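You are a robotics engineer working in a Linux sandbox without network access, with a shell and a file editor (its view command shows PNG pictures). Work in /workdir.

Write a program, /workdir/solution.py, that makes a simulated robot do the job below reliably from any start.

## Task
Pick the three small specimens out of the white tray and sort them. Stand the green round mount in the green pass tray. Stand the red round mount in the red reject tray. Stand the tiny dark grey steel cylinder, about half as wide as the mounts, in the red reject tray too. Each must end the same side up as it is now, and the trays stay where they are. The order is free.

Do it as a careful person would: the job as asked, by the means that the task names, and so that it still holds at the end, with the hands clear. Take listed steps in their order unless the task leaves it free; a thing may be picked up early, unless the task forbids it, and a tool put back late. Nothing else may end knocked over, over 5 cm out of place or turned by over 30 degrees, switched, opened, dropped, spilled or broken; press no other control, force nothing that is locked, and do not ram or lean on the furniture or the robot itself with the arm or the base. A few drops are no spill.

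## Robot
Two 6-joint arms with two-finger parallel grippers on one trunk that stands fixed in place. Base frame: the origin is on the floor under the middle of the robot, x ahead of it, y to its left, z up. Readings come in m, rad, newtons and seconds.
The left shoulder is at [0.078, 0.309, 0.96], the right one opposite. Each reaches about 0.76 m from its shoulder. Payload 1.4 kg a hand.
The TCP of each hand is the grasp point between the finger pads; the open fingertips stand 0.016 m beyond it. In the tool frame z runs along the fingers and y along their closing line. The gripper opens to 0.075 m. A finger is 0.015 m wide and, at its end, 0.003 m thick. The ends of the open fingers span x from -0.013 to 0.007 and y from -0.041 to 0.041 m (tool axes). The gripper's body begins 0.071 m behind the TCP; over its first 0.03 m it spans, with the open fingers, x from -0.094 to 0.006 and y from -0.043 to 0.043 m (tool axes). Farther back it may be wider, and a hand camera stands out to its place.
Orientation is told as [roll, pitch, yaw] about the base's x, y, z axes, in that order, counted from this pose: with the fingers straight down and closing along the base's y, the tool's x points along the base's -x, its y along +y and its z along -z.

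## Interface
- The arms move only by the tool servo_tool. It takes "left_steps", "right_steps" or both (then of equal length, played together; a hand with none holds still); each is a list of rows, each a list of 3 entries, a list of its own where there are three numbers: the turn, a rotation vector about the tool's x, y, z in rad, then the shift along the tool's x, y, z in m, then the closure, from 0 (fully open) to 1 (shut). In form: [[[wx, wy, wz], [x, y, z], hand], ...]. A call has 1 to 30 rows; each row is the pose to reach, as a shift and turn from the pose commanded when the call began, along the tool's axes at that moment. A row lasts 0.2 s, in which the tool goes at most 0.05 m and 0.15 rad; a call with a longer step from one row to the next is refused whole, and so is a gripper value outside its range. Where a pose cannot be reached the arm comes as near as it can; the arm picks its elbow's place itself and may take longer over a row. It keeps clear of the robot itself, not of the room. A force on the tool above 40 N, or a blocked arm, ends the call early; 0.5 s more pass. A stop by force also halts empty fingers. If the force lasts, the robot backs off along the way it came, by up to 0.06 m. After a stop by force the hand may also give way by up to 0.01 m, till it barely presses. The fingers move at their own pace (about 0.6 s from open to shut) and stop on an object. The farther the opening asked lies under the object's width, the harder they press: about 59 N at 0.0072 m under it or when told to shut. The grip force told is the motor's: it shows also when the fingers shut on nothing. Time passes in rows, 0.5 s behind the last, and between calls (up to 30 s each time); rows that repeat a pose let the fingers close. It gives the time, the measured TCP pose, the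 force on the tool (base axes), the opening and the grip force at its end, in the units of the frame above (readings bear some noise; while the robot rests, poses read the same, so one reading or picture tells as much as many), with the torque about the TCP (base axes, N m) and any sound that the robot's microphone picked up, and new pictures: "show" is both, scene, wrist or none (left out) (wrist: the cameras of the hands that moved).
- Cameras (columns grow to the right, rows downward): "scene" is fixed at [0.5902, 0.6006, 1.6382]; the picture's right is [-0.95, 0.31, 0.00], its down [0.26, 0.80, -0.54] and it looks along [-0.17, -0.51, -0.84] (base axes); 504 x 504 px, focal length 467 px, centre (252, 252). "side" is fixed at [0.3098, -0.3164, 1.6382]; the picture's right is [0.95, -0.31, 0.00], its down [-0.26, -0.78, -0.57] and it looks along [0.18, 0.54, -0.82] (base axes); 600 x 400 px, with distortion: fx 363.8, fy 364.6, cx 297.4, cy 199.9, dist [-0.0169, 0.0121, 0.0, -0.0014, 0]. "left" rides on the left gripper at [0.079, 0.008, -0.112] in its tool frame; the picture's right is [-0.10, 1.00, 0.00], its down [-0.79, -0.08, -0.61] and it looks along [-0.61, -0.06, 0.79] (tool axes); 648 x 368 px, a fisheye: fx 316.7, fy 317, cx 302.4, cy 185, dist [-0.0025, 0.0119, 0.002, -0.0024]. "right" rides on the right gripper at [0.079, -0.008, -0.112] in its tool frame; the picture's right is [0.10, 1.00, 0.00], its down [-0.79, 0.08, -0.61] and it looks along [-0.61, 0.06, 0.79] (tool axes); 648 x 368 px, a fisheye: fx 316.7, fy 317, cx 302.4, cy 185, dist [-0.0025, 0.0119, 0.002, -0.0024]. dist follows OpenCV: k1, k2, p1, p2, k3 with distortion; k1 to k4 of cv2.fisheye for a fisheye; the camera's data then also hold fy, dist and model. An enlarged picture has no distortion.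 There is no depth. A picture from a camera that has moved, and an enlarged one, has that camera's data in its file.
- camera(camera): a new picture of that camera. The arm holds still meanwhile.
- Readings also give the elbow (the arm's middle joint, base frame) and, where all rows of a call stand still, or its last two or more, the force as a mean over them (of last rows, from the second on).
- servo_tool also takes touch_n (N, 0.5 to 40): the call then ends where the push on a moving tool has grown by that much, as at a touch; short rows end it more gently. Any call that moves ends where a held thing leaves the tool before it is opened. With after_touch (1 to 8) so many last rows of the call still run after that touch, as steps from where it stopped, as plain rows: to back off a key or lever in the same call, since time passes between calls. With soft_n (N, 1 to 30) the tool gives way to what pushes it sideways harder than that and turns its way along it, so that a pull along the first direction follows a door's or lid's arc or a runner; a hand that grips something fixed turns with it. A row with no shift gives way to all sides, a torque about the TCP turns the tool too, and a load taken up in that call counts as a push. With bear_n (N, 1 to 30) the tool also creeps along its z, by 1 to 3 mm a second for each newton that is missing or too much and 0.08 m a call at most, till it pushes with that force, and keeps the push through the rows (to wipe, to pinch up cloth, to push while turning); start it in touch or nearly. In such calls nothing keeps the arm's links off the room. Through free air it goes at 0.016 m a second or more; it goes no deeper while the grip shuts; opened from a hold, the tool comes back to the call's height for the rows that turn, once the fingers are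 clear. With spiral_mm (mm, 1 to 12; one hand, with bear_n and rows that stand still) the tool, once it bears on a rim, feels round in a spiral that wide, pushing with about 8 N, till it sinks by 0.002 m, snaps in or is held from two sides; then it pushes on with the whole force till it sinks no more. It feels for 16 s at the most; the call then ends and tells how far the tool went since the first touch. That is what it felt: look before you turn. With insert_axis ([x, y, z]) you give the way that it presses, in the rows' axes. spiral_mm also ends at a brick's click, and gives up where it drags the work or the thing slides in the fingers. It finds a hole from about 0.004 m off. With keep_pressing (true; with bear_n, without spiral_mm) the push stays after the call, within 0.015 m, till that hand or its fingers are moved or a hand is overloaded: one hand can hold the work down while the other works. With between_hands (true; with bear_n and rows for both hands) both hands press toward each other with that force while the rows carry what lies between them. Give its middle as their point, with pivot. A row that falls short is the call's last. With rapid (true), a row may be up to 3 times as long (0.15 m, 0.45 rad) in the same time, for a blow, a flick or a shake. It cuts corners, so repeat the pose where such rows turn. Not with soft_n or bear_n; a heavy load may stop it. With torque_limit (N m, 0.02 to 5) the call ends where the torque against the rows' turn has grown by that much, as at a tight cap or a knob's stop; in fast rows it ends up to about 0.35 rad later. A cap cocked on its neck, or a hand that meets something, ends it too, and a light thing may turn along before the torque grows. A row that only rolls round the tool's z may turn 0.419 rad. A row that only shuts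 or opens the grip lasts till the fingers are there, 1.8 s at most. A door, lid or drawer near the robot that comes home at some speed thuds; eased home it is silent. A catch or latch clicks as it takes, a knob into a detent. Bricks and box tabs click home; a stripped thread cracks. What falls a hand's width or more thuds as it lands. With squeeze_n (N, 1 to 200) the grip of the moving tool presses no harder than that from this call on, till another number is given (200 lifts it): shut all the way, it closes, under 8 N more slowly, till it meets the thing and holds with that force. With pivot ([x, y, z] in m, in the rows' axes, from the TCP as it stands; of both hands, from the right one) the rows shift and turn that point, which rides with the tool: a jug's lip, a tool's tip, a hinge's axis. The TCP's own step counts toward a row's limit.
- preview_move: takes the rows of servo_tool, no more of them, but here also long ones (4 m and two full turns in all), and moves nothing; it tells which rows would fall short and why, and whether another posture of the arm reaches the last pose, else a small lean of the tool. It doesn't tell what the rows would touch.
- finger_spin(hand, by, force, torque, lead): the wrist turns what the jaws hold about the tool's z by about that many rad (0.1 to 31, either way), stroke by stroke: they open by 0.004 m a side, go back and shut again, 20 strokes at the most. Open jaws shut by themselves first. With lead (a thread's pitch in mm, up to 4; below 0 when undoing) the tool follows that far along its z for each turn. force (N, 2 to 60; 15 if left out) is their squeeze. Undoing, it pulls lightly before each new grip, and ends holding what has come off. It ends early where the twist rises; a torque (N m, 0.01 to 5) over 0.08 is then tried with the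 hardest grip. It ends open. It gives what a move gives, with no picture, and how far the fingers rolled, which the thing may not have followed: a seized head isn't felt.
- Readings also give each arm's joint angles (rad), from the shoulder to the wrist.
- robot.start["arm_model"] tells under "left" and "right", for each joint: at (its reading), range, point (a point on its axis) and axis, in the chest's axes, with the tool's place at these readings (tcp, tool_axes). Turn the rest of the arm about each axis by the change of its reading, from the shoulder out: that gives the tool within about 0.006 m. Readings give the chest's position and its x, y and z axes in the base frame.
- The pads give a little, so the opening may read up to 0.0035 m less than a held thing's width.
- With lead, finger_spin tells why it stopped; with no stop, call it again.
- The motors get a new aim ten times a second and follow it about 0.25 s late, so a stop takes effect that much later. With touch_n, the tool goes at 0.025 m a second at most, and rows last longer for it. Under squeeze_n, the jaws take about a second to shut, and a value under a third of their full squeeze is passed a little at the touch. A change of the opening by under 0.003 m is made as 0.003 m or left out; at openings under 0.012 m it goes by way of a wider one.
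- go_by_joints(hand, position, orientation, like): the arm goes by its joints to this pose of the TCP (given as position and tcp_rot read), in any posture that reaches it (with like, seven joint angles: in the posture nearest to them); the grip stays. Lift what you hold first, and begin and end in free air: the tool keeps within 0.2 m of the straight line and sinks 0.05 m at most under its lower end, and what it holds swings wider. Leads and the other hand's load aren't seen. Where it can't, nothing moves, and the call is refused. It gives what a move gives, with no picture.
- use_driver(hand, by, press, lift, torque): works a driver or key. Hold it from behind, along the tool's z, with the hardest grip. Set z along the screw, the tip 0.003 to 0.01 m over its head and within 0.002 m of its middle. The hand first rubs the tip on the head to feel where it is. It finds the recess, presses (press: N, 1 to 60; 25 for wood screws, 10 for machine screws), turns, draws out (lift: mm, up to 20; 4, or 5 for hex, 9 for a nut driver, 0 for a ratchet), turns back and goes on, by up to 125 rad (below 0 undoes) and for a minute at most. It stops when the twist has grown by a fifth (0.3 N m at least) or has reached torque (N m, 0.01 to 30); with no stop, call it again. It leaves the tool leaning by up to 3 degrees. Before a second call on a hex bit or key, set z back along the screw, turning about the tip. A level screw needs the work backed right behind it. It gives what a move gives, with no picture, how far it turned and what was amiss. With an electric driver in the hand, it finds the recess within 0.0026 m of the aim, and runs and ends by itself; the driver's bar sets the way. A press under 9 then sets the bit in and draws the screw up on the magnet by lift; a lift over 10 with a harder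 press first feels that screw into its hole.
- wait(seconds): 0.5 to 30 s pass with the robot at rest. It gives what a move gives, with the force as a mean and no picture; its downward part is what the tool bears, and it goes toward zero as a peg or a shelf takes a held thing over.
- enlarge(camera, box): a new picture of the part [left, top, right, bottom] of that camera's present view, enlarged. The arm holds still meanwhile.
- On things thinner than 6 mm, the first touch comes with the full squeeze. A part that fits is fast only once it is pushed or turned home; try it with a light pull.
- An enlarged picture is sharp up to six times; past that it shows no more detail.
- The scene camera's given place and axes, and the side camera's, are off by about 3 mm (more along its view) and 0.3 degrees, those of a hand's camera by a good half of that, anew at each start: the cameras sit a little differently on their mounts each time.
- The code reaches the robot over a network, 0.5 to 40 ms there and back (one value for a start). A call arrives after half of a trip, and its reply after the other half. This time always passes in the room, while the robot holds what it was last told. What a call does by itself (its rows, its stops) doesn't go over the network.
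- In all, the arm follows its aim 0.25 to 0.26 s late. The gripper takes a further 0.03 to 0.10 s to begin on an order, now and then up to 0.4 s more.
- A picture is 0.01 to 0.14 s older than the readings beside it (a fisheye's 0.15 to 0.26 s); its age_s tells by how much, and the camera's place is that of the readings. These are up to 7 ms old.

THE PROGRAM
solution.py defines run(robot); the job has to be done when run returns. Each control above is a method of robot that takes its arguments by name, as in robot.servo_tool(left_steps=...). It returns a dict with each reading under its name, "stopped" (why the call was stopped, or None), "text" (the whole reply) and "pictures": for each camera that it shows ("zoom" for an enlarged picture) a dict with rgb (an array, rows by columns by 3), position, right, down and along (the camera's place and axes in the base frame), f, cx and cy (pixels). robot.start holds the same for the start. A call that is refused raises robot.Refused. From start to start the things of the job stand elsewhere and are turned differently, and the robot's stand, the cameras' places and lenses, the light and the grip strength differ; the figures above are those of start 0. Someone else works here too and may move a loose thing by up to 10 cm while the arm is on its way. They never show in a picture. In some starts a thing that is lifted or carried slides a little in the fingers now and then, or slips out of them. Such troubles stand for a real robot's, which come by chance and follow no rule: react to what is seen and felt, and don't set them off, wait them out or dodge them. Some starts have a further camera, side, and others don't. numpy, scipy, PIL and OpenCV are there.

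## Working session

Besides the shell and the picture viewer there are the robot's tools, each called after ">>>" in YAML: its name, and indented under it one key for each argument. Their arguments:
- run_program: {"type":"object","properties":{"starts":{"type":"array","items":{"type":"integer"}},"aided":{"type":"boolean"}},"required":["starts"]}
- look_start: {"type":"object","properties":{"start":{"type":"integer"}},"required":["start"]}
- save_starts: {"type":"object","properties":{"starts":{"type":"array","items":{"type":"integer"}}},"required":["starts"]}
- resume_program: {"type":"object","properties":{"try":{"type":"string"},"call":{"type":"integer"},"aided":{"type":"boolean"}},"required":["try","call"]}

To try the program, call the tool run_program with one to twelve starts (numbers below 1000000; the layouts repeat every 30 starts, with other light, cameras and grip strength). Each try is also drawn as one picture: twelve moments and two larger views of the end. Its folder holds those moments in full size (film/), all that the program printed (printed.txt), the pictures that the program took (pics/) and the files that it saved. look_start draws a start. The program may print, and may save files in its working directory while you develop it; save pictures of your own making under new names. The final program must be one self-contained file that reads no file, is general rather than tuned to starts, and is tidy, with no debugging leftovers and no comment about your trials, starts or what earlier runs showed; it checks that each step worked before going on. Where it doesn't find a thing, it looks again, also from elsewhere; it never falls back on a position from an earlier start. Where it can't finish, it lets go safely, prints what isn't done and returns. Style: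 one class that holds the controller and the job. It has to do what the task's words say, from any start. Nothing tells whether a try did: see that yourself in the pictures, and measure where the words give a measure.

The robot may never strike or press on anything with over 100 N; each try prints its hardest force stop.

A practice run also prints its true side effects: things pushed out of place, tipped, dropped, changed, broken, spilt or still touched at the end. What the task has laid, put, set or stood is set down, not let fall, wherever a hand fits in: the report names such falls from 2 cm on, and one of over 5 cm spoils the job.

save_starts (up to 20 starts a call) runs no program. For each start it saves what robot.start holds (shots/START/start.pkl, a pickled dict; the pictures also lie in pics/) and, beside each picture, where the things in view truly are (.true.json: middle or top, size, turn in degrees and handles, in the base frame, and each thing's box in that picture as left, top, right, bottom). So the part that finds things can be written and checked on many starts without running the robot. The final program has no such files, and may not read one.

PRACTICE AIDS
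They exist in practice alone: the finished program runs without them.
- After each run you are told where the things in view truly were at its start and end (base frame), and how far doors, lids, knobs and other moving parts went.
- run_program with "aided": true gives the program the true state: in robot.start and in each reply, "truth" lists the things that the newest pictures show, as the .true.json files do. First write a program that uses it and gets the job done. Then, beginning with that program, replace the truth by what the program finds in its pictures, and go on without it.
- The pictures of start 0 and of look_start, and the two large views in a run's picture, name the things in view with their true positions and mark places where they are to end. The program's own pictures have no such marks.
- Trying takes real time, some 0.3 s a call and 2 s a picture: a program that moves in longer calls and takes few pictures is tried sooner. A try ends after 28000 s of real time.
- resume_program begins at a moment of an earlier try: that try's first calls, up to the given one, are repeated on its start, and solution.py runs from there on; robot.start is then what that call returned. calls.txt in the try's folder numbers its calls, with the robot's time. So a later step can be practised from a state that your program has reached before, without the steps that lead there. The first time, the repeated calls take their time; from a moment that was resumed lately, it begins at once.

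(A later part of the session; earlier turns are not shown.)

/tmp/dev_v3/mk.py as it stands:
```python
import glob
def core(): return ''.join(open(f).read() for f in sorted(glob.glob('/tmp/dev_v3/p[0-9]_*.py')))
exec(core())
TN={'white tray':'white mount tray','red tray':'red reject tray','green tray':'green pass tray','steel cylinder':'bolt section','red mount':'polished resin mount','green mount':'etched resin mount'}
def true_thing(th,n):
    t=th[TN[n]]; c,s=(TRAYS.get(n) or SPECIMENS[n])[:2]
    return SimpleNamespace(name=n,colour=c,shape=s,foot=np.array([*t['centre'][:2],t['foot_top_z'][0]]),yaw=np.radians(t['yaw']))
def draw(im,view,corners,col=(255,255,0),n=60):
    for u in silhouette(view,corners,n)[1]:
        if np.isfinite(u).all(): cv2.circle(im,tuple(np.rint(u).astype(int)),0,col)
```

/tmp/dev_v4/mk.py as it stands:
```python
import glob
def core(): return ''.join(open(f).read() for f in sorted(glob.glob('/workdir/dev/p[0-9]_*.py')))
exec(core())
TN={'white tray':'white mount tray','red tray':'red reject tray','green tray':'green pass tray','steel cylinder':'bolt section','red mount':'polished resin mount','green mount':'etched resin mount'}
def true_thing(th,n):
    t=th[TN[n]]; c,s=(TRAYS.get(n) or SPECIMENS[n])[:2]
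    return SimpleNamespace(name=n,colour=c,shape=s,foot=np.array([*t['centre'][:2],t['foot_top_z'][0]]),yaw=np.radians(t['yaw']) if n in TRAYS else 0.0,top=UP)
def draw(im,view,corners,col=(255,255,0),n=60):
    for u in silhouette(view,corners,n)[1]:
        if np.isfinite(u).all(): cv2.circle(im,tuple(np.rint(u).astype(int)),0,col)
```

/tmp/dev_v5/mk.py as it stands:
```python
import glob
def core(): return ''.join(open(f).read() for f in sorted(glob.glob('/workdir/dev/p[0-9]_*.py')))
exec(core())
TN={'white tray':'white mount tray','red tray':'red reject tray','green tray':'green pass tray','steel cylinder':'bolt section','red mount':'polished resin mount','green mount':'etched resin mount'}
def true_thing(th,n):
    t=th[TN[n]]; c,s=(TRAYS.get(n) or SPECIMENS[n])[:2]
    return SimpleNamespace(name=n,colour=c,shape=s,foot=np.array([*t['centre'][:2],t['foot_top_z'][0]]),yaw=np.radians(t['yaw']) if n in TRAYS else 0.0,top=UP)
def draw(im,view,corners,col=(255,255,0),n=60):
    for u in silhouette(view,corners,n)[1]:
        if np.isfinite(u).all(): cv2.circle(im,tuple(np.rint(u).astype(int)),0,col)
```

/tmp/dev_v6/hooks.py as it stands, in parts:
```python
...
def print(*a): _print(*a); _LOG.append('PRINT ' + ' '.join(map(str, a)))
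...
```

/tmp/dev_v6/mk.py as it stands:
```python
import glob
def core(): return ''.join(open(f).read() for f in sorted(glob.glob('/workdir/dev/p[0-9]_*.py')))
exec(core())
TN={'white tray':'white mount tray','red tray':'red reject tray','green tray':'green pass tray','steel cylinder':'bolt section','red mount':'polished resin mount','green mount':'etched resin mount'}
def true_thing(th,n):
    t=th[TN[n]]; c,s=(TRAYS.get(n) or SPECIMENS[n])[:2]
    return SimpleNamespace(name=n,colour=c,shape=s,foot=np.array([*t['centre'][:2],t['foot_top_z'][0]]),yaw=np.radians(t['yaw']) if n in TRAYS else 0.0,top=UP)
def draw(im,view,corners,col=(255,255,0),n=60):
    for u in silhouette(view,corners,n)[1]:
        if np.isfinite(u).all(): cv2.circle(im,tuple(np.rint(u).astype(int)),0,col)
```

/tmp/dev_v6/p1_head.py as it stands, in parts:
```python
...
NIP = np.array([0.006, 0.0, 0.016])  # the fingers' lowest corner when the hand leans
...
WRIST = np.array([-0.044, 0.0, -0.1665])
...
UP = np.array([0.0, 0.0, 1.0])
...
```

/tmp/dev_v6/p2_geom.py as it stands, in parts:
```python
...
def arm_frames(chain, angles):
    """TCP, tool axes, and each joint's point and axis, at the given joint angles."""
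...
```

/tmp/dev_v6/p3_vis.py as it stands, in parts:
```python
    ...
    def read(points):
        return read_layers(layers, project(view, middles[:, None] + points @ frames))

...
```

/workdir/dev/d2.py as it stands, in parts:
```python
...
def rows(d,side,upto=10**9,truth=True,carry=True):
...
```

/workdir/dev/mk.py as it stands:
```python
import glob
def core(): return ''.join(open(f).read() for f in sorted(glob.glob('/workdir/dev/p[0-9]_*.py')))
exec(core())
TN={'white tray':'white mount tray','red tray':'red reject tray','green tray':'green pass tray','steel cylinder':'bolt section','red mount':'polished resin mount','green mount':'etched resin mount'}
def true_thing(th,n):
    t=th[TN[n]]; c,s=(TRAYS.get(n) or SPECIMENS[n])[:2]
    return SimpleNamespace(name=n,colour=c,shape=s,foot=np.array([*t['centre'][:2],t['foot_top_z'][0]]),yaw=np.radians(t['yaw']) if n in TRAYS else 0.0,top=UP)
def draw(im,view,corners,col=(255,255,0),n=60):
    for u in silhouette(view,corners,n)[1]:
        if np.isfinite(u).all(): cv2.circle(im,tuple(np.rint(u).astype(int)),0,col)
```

```bash
cd /workdir/dev; cat > d4.py <<'E'
import d2,sys,numpy as np
from d2 import *
j0=d2.jac
jb=lambda ch,q,at=None:np.hstack([j0(ch,q,at),np.r_[np.zeros((3,3)),np.eye(3)]])
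d2.jac=jb; X=[];E0=[]
for d in D:
    for side in ('left','right'):
        H,y,s,tag=d2.rows(d,side)
        if len(y)<40: continue
        sig=np.r_[[0.06]*6,[0.03]*3]; x=np.linalg.solve((H.T/s**2)@H+np.diag(sig**-2),(H.T/s**2)@y); X.append(x)
        ch=d['chains'][side]; E0.append(jb(ch,ch.at)@x)
X=np.array(X);E0=np.array(E0)
print('joints mean',np.degrees(X[:,:6]).mean(0).round(1),'rms',np.degrees(np.sqrt((X[:,:6]**2).mean(0))).round(1))
print('at start: mean',(1000*E0[:,3:].mean(0)).round(1),'rms',(1000*np.sqrt((E0[:,3:]**2).mean(0))).round(1),'max',(1000*np.abs(E0[:,3:]).max(0)).round(1))
def run(sj,s0,dj,dsh,dm,show=False):
    R={}
    for d in D:
        for side in ('left','right'):
            ch=d['chains'][side]; B=np.eye(9); B[6:,:6]=-j0(ch,ch.at)[3:]
            P=B@np.diag(np.r_[np.radians(sj),s0]**2)@B.T; x=np.zeros(9); const=None; hist=[]
            ev=[e for e in d['ev']+[dict(c,kind='car') for c in d['car']] if e['side']==side]; prev=None
            for e in sorted(ev,key=lambda e:e['i']):
                J=jb(ch,e['q'])
                if e['kind']=='car':
                    if const is None: continue
                    nip=e['pos']+e['axes']@NIP; zt=e['c'][2]-nip[2]; zm=jb(ch,e['q'],nip)[5]@x
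                    if prev is None or e['i']-last>3 or e['name']!=prev['name']: prev=dict(e,zt=zt,zm=zm,zc=const[5])
                    elif e['c'][2]>0.825 and np.linalg.norm(e['pos'][:2]-prev['pos'][:2])>0.03 and abs(e['axes'][2,2]-prev['axes'][2,2])<0.1:
                        R.setdefault('carry',[]).append((zt-prev['zt']-zm+prev['zm'],zt-prev['zt']-const[5]+prev['zc']))
                    last=e['i']; continue
                if e['kind']=='register':
                    if e['share']<0.85 or abs(e['dyaw'])>3 or np.linalg.norm(e['true']-e['map'])>0.016: continue
                    v=np.r_[e['E'],e['d']]; k=np.arange(6); Q=np.r_[np.radians([dj]*6),dsh]
                    if const is not None:
                        r=v-J@x; c=v-const
                        for t,a in (('tilt',[0,1]),('yaw',[2]),('xy',[3,4]),('z',[5])): R.setdefault(t,[]).append((np.linalg.norm(r[a]),np.linalg.norm(c[a])))
                    const=v.copy()
                elif const is None: continue
                else:
                    v=np.r_[[0]*5,e['d'][2]]; k=np.array([5]); Q=np.r_[[0]*8,dm]
                    R.setdefault('mz',[]).append((v[5]-J[5]@x,v[5]-const[5])); const[5]=v[5]
                P=P+np.diag(Q**2); H=J[k]; K=P@H.T@np.linalg.inv(H@P@H.T); x=x+K@(v[k]-H@x); P=P-K@H@P
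                if e['kind']=='measure': P[8,8]+=dm**2
    out=''
    for t,v in R.items():
        v=np.abs(v)*(57.3 if t in('tilt','yaw') else 1000)
        for c in ((0,1) if show else (0,)): out+=f" {t if c==0 else '|'} {np.sqrt((v[:,c]**2).mean()):.1f}/{v[:,c].max():.1f}"
    print(sj,s0,dj,dsh,dm,'\n   ',out)
sj=[1,1.2,2,5,2.5,4]
run(sj,[.008,.008,.005],0.3,[.004,.004,.001],.002,True)
run(sj,[.008,.008,.003],0.3,[.004,.004,.001],.002)
run(sj,[.008,.008,.010],0.3,[.004,.004,.001],.002)
run(sj,[.03,.03,.03],0.3,[.004,.004,.001],.002)
run(sj,[.008,.008,.005],0.15,[.004,.004,.001],.002)
run(sj,[.008,.008,.005],0.15,[.004,.004,.001],.004)
run(sj,[.008,.008,.005],0.15,[.008,.008,.002],.003)
run([1,1,1.5,4,3,3],[.008,.008,.005],0.15,[.004,.004,.002],.003)
run([1,1,1,4,4,4],[.008,.008,.005],0.15,[.004,.004,.002],.003)
E
python3 d4.py
```

```text
joints mean [-0.2  0.5  1.7 -1.8 -0.3  0.3] rms [0.6 0.8 1.8 3.6 1.5 2.8]
at start: mean [ 1.  -0.6 -1.9] rms [3.3 6.1 2.2] max [10.1 19.4  4. ]
[1, 1.2, 2, 5, 2.5, 4] [0.008, 0.008, 0.005] 0.3 [0.004, 0.004, 0.001] 0.002 
     tilt 0.6/2.1 | 1.4/4.5 yaw 0.5/2.4 | 0.5/2.3 xy 5.0/15.2 | 6.6/18.3 z 2.4/11.4 | 3.2/14.4 mz 1.9/13.0 | 2.6/14.2 carry 3.1/13.5 | 4.0/24.0
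[1, 1.2, 2, 5, 2.5, 4] [0.008, 0.008, 0.003] 0.3 [0.004, 0.004, 0.001] 0.002 
     tilt 0.6/2.1 yaw 0.5/2.4 xy 5.0/15.2 z 2.4/11.4 mz 1.9/13.0 carry 3.1/13.6
[1, 1.2, 2, 5, 2.5, 4] [0.008, 0.008, 0.01] 0.3 [0.004, 0.004, 0.001] 0.002 
     tilt 0.6/2.1 yaw 0.5/2.4 xy 5.0/15.2 z 2.5/11.4 mz 1.9/13.0 carry 3.2/13.5
[1, 1.2, 2, 5, 2.5, 4] [0.03, 0.03, 0.03] 0.3 [0.004, 0.004, 0.001] 0.002 
     tilt 0.6/2.1 yaw 0.5/2.4 xy 5.0/15.2 z 2.6/10.9 mz 1.9/12.9 carry 3.3/13.5
[1, 1.2, 2, 5, 2.5, 4] [0.008, 0.008, 0.005] 0.15 [0.004, 0.004, 0.001] 0.002 
     tilt 0.6/2.1 yaw 0.5/2.4 xy 5.4/17.7 z 2.5/11.4 mz 1.9/13.0 carry 3.1/13.1
[1, 1.2, 2, 5, 2.5, 4] [0.008, 0.008, 0.005] 0.15 [0.004, 0.004, 0.001] 0.004 
     tilt 0.6/2.2 yaw 0.5/2.4 xy 5.3/18.4 z 2.4/11.9 mz 2.0/13.0 carry 3.0/12.6
[1, 1.2, 2, 5, 2.5, 4] [0.008, 0.008, 0.005] 0.15 [0.008, 0.008, 0.002] 0.003 
     tilt 0.6/2.2 yaw 0.5/2.4 xy 5.9/24.5 z 2.5/11.6 mz 1.9/12.9 carry 3.1/12.9
[1, 1, 1.5, 4, 3, 3] [0.008, 0.008, 0.005] 0.15 [0.004, 0.004, 0.002] 0.003 
     tilt 0.6/2.2 yaw 0.5/2.4 xy 5.4/18.3 z 2.5/11.7 mz 1.9/12.9 carry 3.1/12.5
[1, 1, 1, 4, 4, 4] [0.008, 0.008, 0.005] 0.15 [0.004, 0.004, 0.002] 0.003 
     tilt 0.6/2.2 yaw 0.5/2.4 xy 5.4/18.8 z 2.5/11.8 mz 1.9/12.8 carry 3.1/12.4
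```

```bash
cd /workdir/dev; python3 - <<'E'
p=open('d4.py').read()
p=p.replace("R.setdefault('carry',[]).append((zt-prev['zt']-zm+prev['zm'],zt-prev['zt']-const[5]+prev['zc']))","R.setdefault('carry',[]).append((zt-prev['zt']-zm+prev['zm'],zt-prev['zt']-const[5]+prev['zc'])); tell('carry',d,e,R,show)")
p=p.replace("                    const=v.copy()","                        tell('z',d,e,R,show)\n                    const=v.copy()")
p=p.replace("const[5]=v[5]","const[5]=v[5]; tell('mz',d,e,R,show)")
p=p.replace("def run(","def tell(t,d,e,R,show):\n    a,b=np.array(R[t][-1])*1000\n    if show and (abs(a)>5.5 or abs(b)>9): print('  ',t,d['run'],e['side'][0],e['i'],np.degrees(e['q']).round(),'model %.0f const %.0f'%(a,b))\ndef run(")
p=p[:p.index("run(sj,[.008,.008,.003]")]
open('d5.py','w').write(p)
E
python3 d5.py
```

```text
joints mean [-0.2  0.5  1.7 -1.8 -0.3  0.3] rms [0.6 0.8 1.8 3.6 1.5 2.8]
at start: mean [ 1.  -0.6 -1.9] rms [3.3 6.1 2.2] max [10.1 19.4  4. ]
   carry 013_start39 l 58 [ 46.  47.  72.  25. 101.  15.] model -6 const -6
   carry 013_start39 l 60 [ 46.  48.  68.  26. 103.  15.] model -8 const -7
   carry 013_start39 l 61 [ 45.  49.  67.  26. 103.  14.] model -8 const -7
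   carry 013_start39 l 62 [ 45.  50.  69.  22. 103.  14.] model -7 const -6
   mz 013_start42 l 107 [ 33.  36.  85.  64. 131.  96.] model 8 const 6
   mz 013_start42 l 152 [ 35.  37.  85.  65. 132. 100.] model -6 const -8
   z 013_start42 l 161 [ 47.   3. 122.  28. 122.  42.] model 7 const 6
   carry 013_start42 l 255 [52. 52. 65. 19. 85. -3.] model -14 const -6
   carry 013_start42 l 257 [54. 54. 61. 21. 97.  7.] model -13 const -6
   carry 013_start42 l 258 [54. 56. 63. 17. 97.  7.] model -13 const -5
   mz 015_start65 l 19 [ 19.  22. 120.  -1. 101.   7.] model -13 const -13
   z 015_start65 l 23 [ 15.  -6. 129.  17.  98.   3.] model 11 const 11
   carry 015_start65 r 107 [ 11.  24. 111.   2. 108.  19.] model 6 const 7
   z 017_start66 r 107 [ 63.  39.  72.  39. 120.  42.] model 7 const 5
   carry 017_start67 l 118 [  3.  -1. 143.  -7.  90.   2.] model 6 const 1
   carry 017_start67 l 226 [55. 47. 74. 13. 97.  6.] model -8 const -6
   carry 017_start67 l 228 [54. 50. 67. 15. 95.  6.] model -9 const -6
   carry 017_start67 l 229 [54. 52. 69. 12. 95.  6.] model -9 const -7
   carry 017_start69 l 60 [ 46.  50.  64.  28. 103.  16.] model -6 const -7
   mz 019_start28 l 47 [-16.   7. 129.  14.  51. -51.] model 4 const 9
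   carry 019_start28 l 60 [53. 53. 65. 15. 98.  4.] model -12 const -14
   carry 019_start28 l 62 [50. 57. 57. 16. 82. -5.] model -13 const -15
   mz 019_start29 l 47 [-20.  12. 121.  29.  43. -72.] model 1 const 14
   carry 019_start29 l 60 [ 32.  15. 129. -13.  79. -14.] model -5 const -18
   carry 019_start29 l 61 [ 56.  49.  72.   8. 102.   6.] model -9 const -21
   carry 019_start29 l 63 [55. 56. 61. 10. 99.  8.] model -10 const -24
   carry 019_start29 l 70 [ 27.  17. 129. -17.  70. -15.] model -6 const -19
   z 019_start29 l 83 [  3. -23. 147.  11.  89.   8.] model 1 const 14
   mz 019_start29 l 86 [ 11.  18. 111.  43. 136.  88.] model 1 const 12
   carry 019_start29 l 99 [56. 50. 69. 10. 93. -4.] model -3 const -13
[1, 1.2, 2, 5, 2.5, 4] [0.008, 0.008, 0.005] 0.3 [0.004, 0.004, 0.001] 0.002 
     tilt 0.6/2.1 | 1.4/4.5 yaw 0.5/2.4 | 0.5/2.3 xy 5.0/15.2 | 6.6/18.3 z 2.4/11.4 | 3.2/14.4 mz 1.9/13.0 | 2.6/14.2 carry 3.1/13.5 | 4.0/24.0
```

```bash
cd /workdir/dev; cat > d6.py <<'E'
import d2,sys,numpy as np
from d2 import *
j0=d2.jac
def levers(ch,q):
    tcp,tool,P,A=arm_frames(ch,q); return np.sum(A*np.cross(tcp+tool@WRIST*0.7-P,-UP),axis=1)
def jf(ch,q,at=None):
    J=j0(ch,q,at); return np.hstack([J,np.r_[np.zeros((3,3)),np.eye(3)],(J*levers(ch,q))[:,1:5]])
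d2.jac=jf; sets=[]
for d in D:
    for side in ('left','right'):
        H,y,s,tag=d2.rows(d,side)
        if len(y)>=30 and '65' not in d['run']: sets.append((d,side,H,y,s,tag))
for cols in ([],[9],[10],[9,10],[9,10,11],[9,10,11,12]):
    # shared flex, own offsets
    n=len(sets); A=np.zeros((9*n+len(cols),)*2); b=np.zeros(len(A)); Hs=[]
    for i,(d,side,H,y,s,tag) in enumerate(sets):
        G=np.zeros((len(y),len(A))); G[:,9*i:9*i+9]=H[:,:9]; G[:,9*n:]=H[:,cols]; Hs.append(G); A+=(G.T/s**2)@G; b+=(G.T/s**2)@y
    x=np.linalg.solve(A+np.diag(np.r_[np.tile([0.06]*6+[0.03]*3,n),[1]*len(cols)]**-2),b); R={}
    for G,(d,side,H,y,s,tag) in zip(Hs,sets):
        for t,v in zip(tag,y-G@x): R.setdefault(t,[]).append(v)
    X=x[:9*n].reshape(n,9); E0=np.array([jf(d['chains'][side],d['chains'][side].at)[:,list(range(9))+cols]@np.r_[xx,x[9*n:]] for xx,(d,side,*_) in zip(X,sets)])
    print(cols,x[9*n:].round(3),' '.join('%s %.2f/%.1f'%(t,(57.3 if t[0]=='r' else 1000)*np.sqrt(np.mean(np.square(v))),(57.3 if t[0]=='r' else 1000)*np.abs(v).max()) for t,v in R.items()))
    print('    joints mean',np.degrees(X[:,:6]).mean(0).round(1),'sd',np.degrees(X[:,:6].std(0)).round(1),'shift',(1000*X[:,6:].mean(0)).round(),(1000*X[:,6:].std(0)).round(),'start',(1000*E0[:,3:].mean(0)).round(),(1000*E0[:,3:].std(0)).round(1))
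print('own flex')
for d,side,H,y,s,tag in sets:
    H=H[:,:11]; A=(H.T/s**2)@H+np.diag(np.r_[[0.06]*6,[0.03]*3,0.2,0.2]**-2); x=np.linalg.solve(A,(H.T/s**2)@y); sd=np.sqrt(np.diag(np.linalg.inv(A)))
    if sd[9]<0.035: print(d['run'],side[0],np.degrees(x[:6]).round(1),(1000*x[6:9]).round(),x[9:].round(3),sd[9:].round(3))
E
python3 d6.py
```

```text
[] [] rx 0.33/1.3 ry 0.26/1.1 rz 0.31/1.4 x 0.70/2.9 y 1.38/4.4 z 0.95/2.9 mz 1.69/7.2 cz 1.12/4.8
    joints mean [-0.3  0.4  1.5 -1.6 -0.5 -0.2] sd [0.7 0.6 0.9 3.  1.5 2.4] shift [-0. -2.  7.] [12.  3.  5.] start [ 1. -0. -2.] [3.3 5.9 1.3]
[9] [0.044] rx 0.32/1.4 ry 0.23/0.9 rz 0.31/1.4 x 0.59/2.0 y 1.02/4.1 z 1.06/3.5 mz 1.64/6.5 cz 0.87/4.0
    joints mean [-0.2 -1.5  1.2 -0.4 -0.4 -0.1] sd [0.6 0.5 0.7 2.9 1.5 2.4] shift [ 2. -0.  1.] [12.  2.  4.] start [-2. -1. -1.] [2.8 6.2 0.9]
[10] [0.107] rx 0.34/1.3 ry 0.24/1.0 rz 0.31/1.4 x 0.56/2.3 y 1.27/4.0 z 0.96/3.2 mz 1.58/6.3 cz 0.98/4.1
    joints mean [-0.2  0.2 -0.8 -1.  -0.5 -0.1] sd [0.6 0.5 0.6 3.1 1.4 2.3] shift [-1. -1.  4.] [12.  2.  5.] start [ 0.  0. -1.] [2.9 5.6 1.4]
[9, 10] [0.034 0.056] rx 0.32/1.4 ry 0.22/0.9 rz 0.31/1.4 x 0.56/1.9 y 1.02/4.0 z 1.04/3.5 mz 1.61/6.3 cz 0.87/3.8
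    joints mean [-0.1 -1.2  0.1 -0.3 -0.4 -0.1] sd [0.6 0.5 0.6 3.  1.5 2.3] shift [ 1. -0.  0.] [12.  2.  4.] start [-1. -1. -0.] [2.6 6.  1. ]
[9, 10, 11] [ 0.033  0.062 -0.093] rx 0.32/1.4 ry 0.23/0.8 rz 0.31/1.4 x 0.57/1.6 y 1.00/4.1 z 1.00/3.3 mz 1.59/6.4 cz 0.90/4.1
    joints mean [-0.1 -1.1  0.  -0.1 -0.4 -0.1] sd [0.6 0.5 0.6 3.  1.5 2.3] shift [ 1. -0.  1.] [12.  2.  4.] start [-2. -1. -0.] [2.6 6.2 1. ]
[9, 10, 11, 12] [ 0.024  0.055 -0.138 -0.654] rx 0.27/1.2 ry 0.21/1.1 rz 0.33/1.5 x 0.60/2.2 y 1.02/4.6 z 0.94/3.1 mz 1.58/6.4 cz 0.89/3.3
    joints mean [-0.2 -0.7 -0.  -0.  -0.7 -0.1] sd [0.6 0.5 0.5 3.  1.5 2.3] shift [-0. -0.  1.] [12.  2.  4.] start [-4. -0. -0.] [2.7 5.9 1.1]
own flex
013_start42 l [-1.1 -2.4 -0.3 -1.4 -2.2 -1.6] [-6. -1. -2.] [0.059 0.064] [0.021 0.055]
014_start38 r [ 0.2 -0.6  1.7 -0.7 -0.7  1.1] [ 4. -3.  5.] [ 0.036 -0.003] [0.031 0.103]
014_start44 r [ 0.  -0.3  1.3 -0.4  0.7  0.7] [ 4. -1.  4.] [0.024 0.009] [0.023 0.082]
015_start32 r [ 0.2 -0.4  0.  -2.8  0.5 -1.9] [-10.   1.   5.] [0.04  0.033] [0.033 0.125]
015_start34 r [ 0.4 -0.4  0.6 -8.7 -0.   1.4] [-27.  -5.  12.] [0.026 0.076] [0.031 0.114]
015_start61 r [-0.7  0.3  1.2  2.9 -1.6  1.3] [17. -2.  2.] [0.003 0.008] [0.029 0.114]
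015_start68 r [-0.3 -1.5  1.3  0.1 -1.2  0.2] [ 3. -0.  1.] [ 0.057 -0.01 ] [0.033 0.115]
015_start77 l [ 0.4 -0.8 -0.2 -0.4  2.2 -0.5] [-0. -3.  0.] [0.02  0.058] [0.03 0.08]
016_start107 l [ 0.5 -0.9  0.5 -0.7  2.2 -0.5] [ 2. -4.  2.] [0.019 0.05 ] [0.031 0.083]
016_start91 r [-0.6 -0.1  0.3  3.1 -1.5  1.8] [18. -1.  3.] [0.014 0.069] [0.031 0.123]
017_start62 r [ 0.1  0.3 -0.5 -2.5  0.4 -1.9] [-11.  -0.   4.] [0.017 0.042] [0.029 0.085]
017_start63 l [-0.3 -2.   1.2  1.7 -1.1 -1.8] [10.  0. -4.] [0.05  0.003] [0.032 0.07 ]
017_start66 r [-0.3 -0.2 -0.4  0.7 -1.1 -1.8] [ 7.  0. -0.] [-0.004  0.101] [0.034 0.113]
017_start67 l [ 0.3 -2.   1.2  0.7  1.2  1.8] [ 6. -0. -0.] [0.064 0.01 ] [0.018 0.05 ]
017_start69 l [-0.8 -2.  -0.1 -1.9 -2.6 -3.2] [-5.  0. -0.] [0.049 0.077] [0.03 0.07]
019_start28 l [-0.7 -1.5  0.5  1.9 -1.6 -0.4] [13.  1.  0.] [0.047 0.067] [0.026 0.064]
019_start29 l [-0.7 -1.6 -0.5  6.  -2.2 -1.9] [24.  1. -4.] [0.035 0.083] [0.024 0.065]
```

```bash
cd /workdir/dev; ls; wc -l p*.py; cat p1_head.py p2_geom.py
```

```text
a.png
b.png
brief.py
build.sh
common.py
d1.py
d2.py
d3.py
d4.py
d5.py
d6.py
explore_base.py
hooks.py
kin.py
mk.py
p1_head.py
p2_geom.py
p3_vis.py
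p4_ctl.py
pics.py
rep.py
replay.py
scene0.png
scene1.png
scene2.png
scene3.png
show.py
t1.py
t10.py
t11.py
t12.py
t13.py
t14.py
t15.py
t16.py
t17.py
t18.py
t19.py
t2.py
t20.py
t21.py
t22.py
t23.py
t24.py
t25.py
t26.py
t27.py
t28.py
t29.py
t3.py
t30.py
t31.py
t32.py
t33.py
t4.py
t5.py
t6.py
t7.py
t8.py
t9.py
vis0.py
x_drop.py
x_scene.py
x_slip.py
   73 p1_head.py
  151 p2_geom.py
  331 p3_vis.py
  779 p4_ctl.py
    9 pics.py
 1343 total
"""Sort three specimens from the white tray into the pass tray and the reject tray.

The trays stand close in front of tall instruments, so the hands lean forward and keep their
bulk on the robot's side.  The fixed cameras give the overview.  The hand cameras measure how
each hand truly stands to a tray, and steer every grasp and every set-down.
"""
import itertools
from types import SimpleNamespace

import cv2
import numpy as np
from scipy.ndimage import map_coordinates
from scipy.spatial.transform import Rotation

# The workplace, in m.  A shape is length, width, height and corner radius.
BENCH_Z = 0.80
TRAY_FLOOR = 0.004
TRAY_WALL = 0.004
LABEL_LENGTH = 0.09
CHAMFER = 0.0012
WORK_AREA = ((0.28, -0.70), (0.72, 0.70))
TRAYS = {
    "white tray": ("white", (0.170, 0.120, 0.014, 0.008)),
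    "red tray": ("red", (0.140, 0.110, 0.022, 0.008)),
    "green tray": ("green", (0.140, 0.110, 0.022, 0.008)),
}
SPECIMENS = {  # in the order of work, which leaves room to pass the green mount from arm to arm
    "steel cylinder": ("grey", (0.016, 0.016, 0.010, 0.008), "red tray"),
    "green mount": ("dark green", (0.030, 0.030, 0.020, 0.015), "green tray"),
    "red mount": ("red", (0.030, 0.030, 0.020, 0.015), "red tray"),
}

# The hand, in its tool frame.  The y of a finger counts outward from its pad.
FULL_GAP = 0.075
NIP = np.array([0.006, 0.0, 0.016])  # the fingers' lowest corner when the hand leans
FINGERTIP = np.array([
    (0.0053, 0.0, -0.001), (0.006, 0.0, 0.0147), (0.0047, 0.0, 0.016), (-0.0058, 0.0, 0.016),
    (-0.021, 0.0, -0.001), (0.0053, 0.0058, -0.001), (0.006, 0.0026, 0.0147),
    (0.0047, 0.0026, 0.016), (-0.0058, 0.0026, 0.016), (-0.021, 0.0058, -0.001)])
FINGER = np.vstack([FINGERTIP, [(0.006, 0.0042, 0.007), (0.006, 0.012, -0.012), (0.006, 0.019, -0.025)],
                    np.linspace((-0.029, 0.008, -0.007), (-0.086, 0.02, -0.063), 8)])
BULK = np.array([(-0.094, 0.05, -0.065), (0.099, 0.03, -0.097), (0.099, 0.0, -0.097), (0.05, 0.05, -0.07)])
WRIST = np.array([-0.044, 0.0, -0.1665])
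WRIST_MOTOR = (0.095, 0.033)  # length from the wrist, and radius
WRIST_LINK = 0.074
EASY_STRETCH = 0.470
MOST_STRETCH = 0.512
FULL_STRETCH = 0.532

# How the work is done.  Heights are those of the nip.
LEANS = np.radians([40, 46, 25])
BACK_LEAN = np.radians(-28)
HAND_YAWS = np.radians(sorted(range(-90, 91, 15), key=abs))
BACK_YAWS = np.radians([-150, -135, -120, -105, -90, 90, 105, 120, 135, 150])
TRAY_YAWS = np.radians(np.arange(0, 180, 7.5))
FINGER_ROOMS = (0.007, 0.004)
SQUEEZE_N = 30
PARKING = np.array([0.28, 0.45, 0.96])
LOOK_BACK = 0.095
LOOK_Z = BENCH_Z + 0.085
HOVER_Z = BENCH_Z + 0.044
LAST_LOOK = 0.004  # above a specimen's top
CARRY_Z = BENCH_Z + 0.035  # of a carried specimen's foot
LEAST_SAG = 0.006  # of a moving hand under its command
RISING_LAG = 0.0035  # toward the shoulder
RELAY_COST = 0.15
TRIES = 6
MOST_STEPS = 50
LEAST_QUALITY = 0.56  # of a specimen's match with a picture
SURE_QUALITY = 0.73

UP = np.array([0.0, 0.0, 1.0])
TOPS = [UP] + [np.array([np.cos(yaw), np.sin(yaw), 0.0]) for yaw in np.radians(np.arange(0, 180, 15))]


# ---------------------------------------------------------------------------------- geometry

def turn(vector):
    """Rotation matrix of a rotation vector."""
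    return cv2.Rodrigues(np.array(vector, float))[0]


def turn_vector(matrix):
    """Rotation vector of a rotation matrix."""
    return Rotation.from_matrix(matrix).as_rotvec()


def tool_axes(roll, pitch, yaw):
    """The tool's axes, as columns, for an orientation as the robot tells it."""
    return Rotation.from_euler("xyz", [roll, pitch, yaw]).as_matrix() @ np.diag([-1.0, 1.0, -1.0])


def footprint(shape, grow=0.0):
    """Points round a rounded rectangle that is grown by a margin."""
    length, width, _, radius = shape
    points = []
    for quarter, signs in enumerate([(1, 1), (-1, 1), (-1, -1), (1, -1)]):
        angles = (np.linspace(0, 1, 9) + quarter) * np.pi / 2
        centre = np.multiply(signs, [length / 2 - radius, width / 2 - radius])
        points.append(centre + (radius + grow) * np.c_[np.cos(angles), np.sin(angles)])
    return np.vstack(points)


def along(path, lengths, shares):
    """Points at the given shares of a path whose pieces have the given lengths."""
    run = np.r_[0, np.cumsum(lengths)]
    return np.stack([np.interp(shares * run[-1], run, column) for column in path.T], axis=1)


def grid(area, step):
    """Points on the bench that cover an area, given by its two corners."""
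    xs, ys = (np.arange(low, high + step / 2, step) for low, high in zip(*area))
    return np.stack(np.meshgrid(xs, ys, [BENCH_Z]), axis=-1).reshape(-1, 3)


def make_thing(name, z):
    """A tray or specimen that stands at a height; its place is still to be found."""
    colour, shape = (TRAYS.get(name) or SPECIMENS[name])[:2]
    return SimpleNamespace(name=name, colour=colour, shape=shape, foot=z * UP, yaw=0.0, top=UP)


def posed(specimen, top):
    """A specimen at rest, whose top side faces up, down or sideways, whichever is nearest to a direction."""
    shape = SPECIMENS[specimen.name][1]
    if abs(top[2]) > 0.7:
        return changed(specimen, top=np.sign(top[2]) * UP, yaw=0.0, shape=shape)
    yaw = np.arctan2(top[1], top[0])
    return changed(specimen, top=turn(yaw * UP)[:, 0], yaw=yaw, shape=(shape[2], shape[0], shape[0], CHAMFER))


def lies(specimen):
    """Whether a specimen rests on its round side."""
    return abs(specimen.top[2]) < 0.7


def stands_right(specimen):
    """Whether a specimen has the same side up as at the start."""
    return specimen.top[2] > 0.7


def wrongness(top):
    """About how often a specimen has to be handled till its top side is up; a hand can raise the side it faces."""
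    return 0.0 if top[2] > 0.7 else 2.5 if top[2] < -0.7 else 1.5 + 0.5 * top[0]


def middle(thing):
    """The centre of a thing."""
    return thing.foot + thing.shape[2] / 2 * UP


def just_above(specimen):
    """Where the nip is for the last look at a specimen."""
    return specimen.foot + (specimen.shape[2] + LAST_LOOK) * UP


def solid(thing):
    """Corner points of a thing's convex hull in the base frame, as far as they show; its edges are rounded."""
    shape = (TRAYS.get(thing.name) or SPECIMENS[thing.name])[1]
    half = shape[2] / 2
    if thing.name in TRAYS:
        layers = [(-half, 0.0035), (0.001 - half, 0.001), (0.0035 - half, 0),
                  (half - 0.0018, 0), (half - 0.0005, 0.0005), (half, 0.0018)]
    else:
        layers = [(half, CHAMFER), (half - CHAMFER, 0), (CHAMFER - half, 0)] + [(-half, CHAMFER)] * int(lies(thing))
    points = np.vstack([np.insert(footprint(shape, -inset), 2, z, axis=1) for z, inset in layers])
    return points @ (turn(np.cross(UP, thing.top) * np.pi / 2) @ turn(thing.yaw * UP)).T + middle(thing)


def in_own_frame(thing, points):
    """Points as told from a thing's foot, along its length, width and height."""
    return (np.asarray(points) - thing.foot) @ turn(thing.yaw * UP)


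def outside(thing, points):
    """Level distance of points from a thing's outline; below zero inside it."""
    length, width, _, radius = thing.shape
    excess = np.abs(in_own_frame(thing, points)[..., :2]) - [length / 2 - radius, width / 2 - radius]
    return np.linalg.norm(np.maximum(excess, 0), axis=-1) + np.minimum(excess.max(axis=-1), 0) - radius


def changed(record, **fields):
    """A copy of a record with some fields replaced."""
    return SimpleNamespace(**{**vars(record), **fields})


def both_sides(outline, gap=0.0):
    """Points of both sides of the hand in the tool frame, from those of one."""
    return [(outline + [0, gap / 2, 0]) * [1, side, 1] for side in (1, -1)]


def arm_frames(chain, angles):
    """TCP, tool axes, and each joint's point and axis, at the given joint angles."""
    rotation, shift = chain.chest_axes, chain.chest
    points, axes = [], []
    for point, axis, change in zip(chain.points, chain.axes, angles - chain.at):
        step = turn(axis * change)
        shift = shift + rotation @ (point - step @ point)
        rotation = rotation @ step
        points.append(rotation @ point + shift)
        axes.append(rotation @ axis)
    return rotation @ chain.tcp + shift, rotation @ chain.tool, np.array(points), np.array(axes)


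def arm_posture(chain, position, axes):
    """Joint angles that bring the tool to a pose, or None."""
    angles = chain.at.copy()
    for _ in range(30):
        tcp, tool, points, joint_axes = arm_frames(chain, angles)
        error = np.r_[position - tcp, 0.2 * turn_vector(axes @ tool.T)]
        if np.linalg.norm(error) < 3e-4:
            return angles
        slopes = np.c_[np.cross(joint_axes, tcp - points), 0.2 * joint_axes].T
        step = np.linalg.solve(slopes.T @ slopes + 1e-4 * np.eye(len(angles)), slopes.T @ error)
        step *= min(1.0, 0.4 / np.abs(step).max())
        angles = np.clip(angles + step, *chain.limits.T)
    return None


def arm_stretch(shoulder, position, axes):
    """Distance from the shoulder to the forearm's end when the tool has a pose."""
    wrist = position + axes @ WRIST - shoulder
    across = np.array([-wrist[1], wrist[0], 0]) / np.hypot(*wrist[:2])
    back = across * (across @ axes[:, 2]) - axes[:, 2]
    return np.linalg.norm(wrist + WRIST_LINK * back / np.linalg.norm(back))
```

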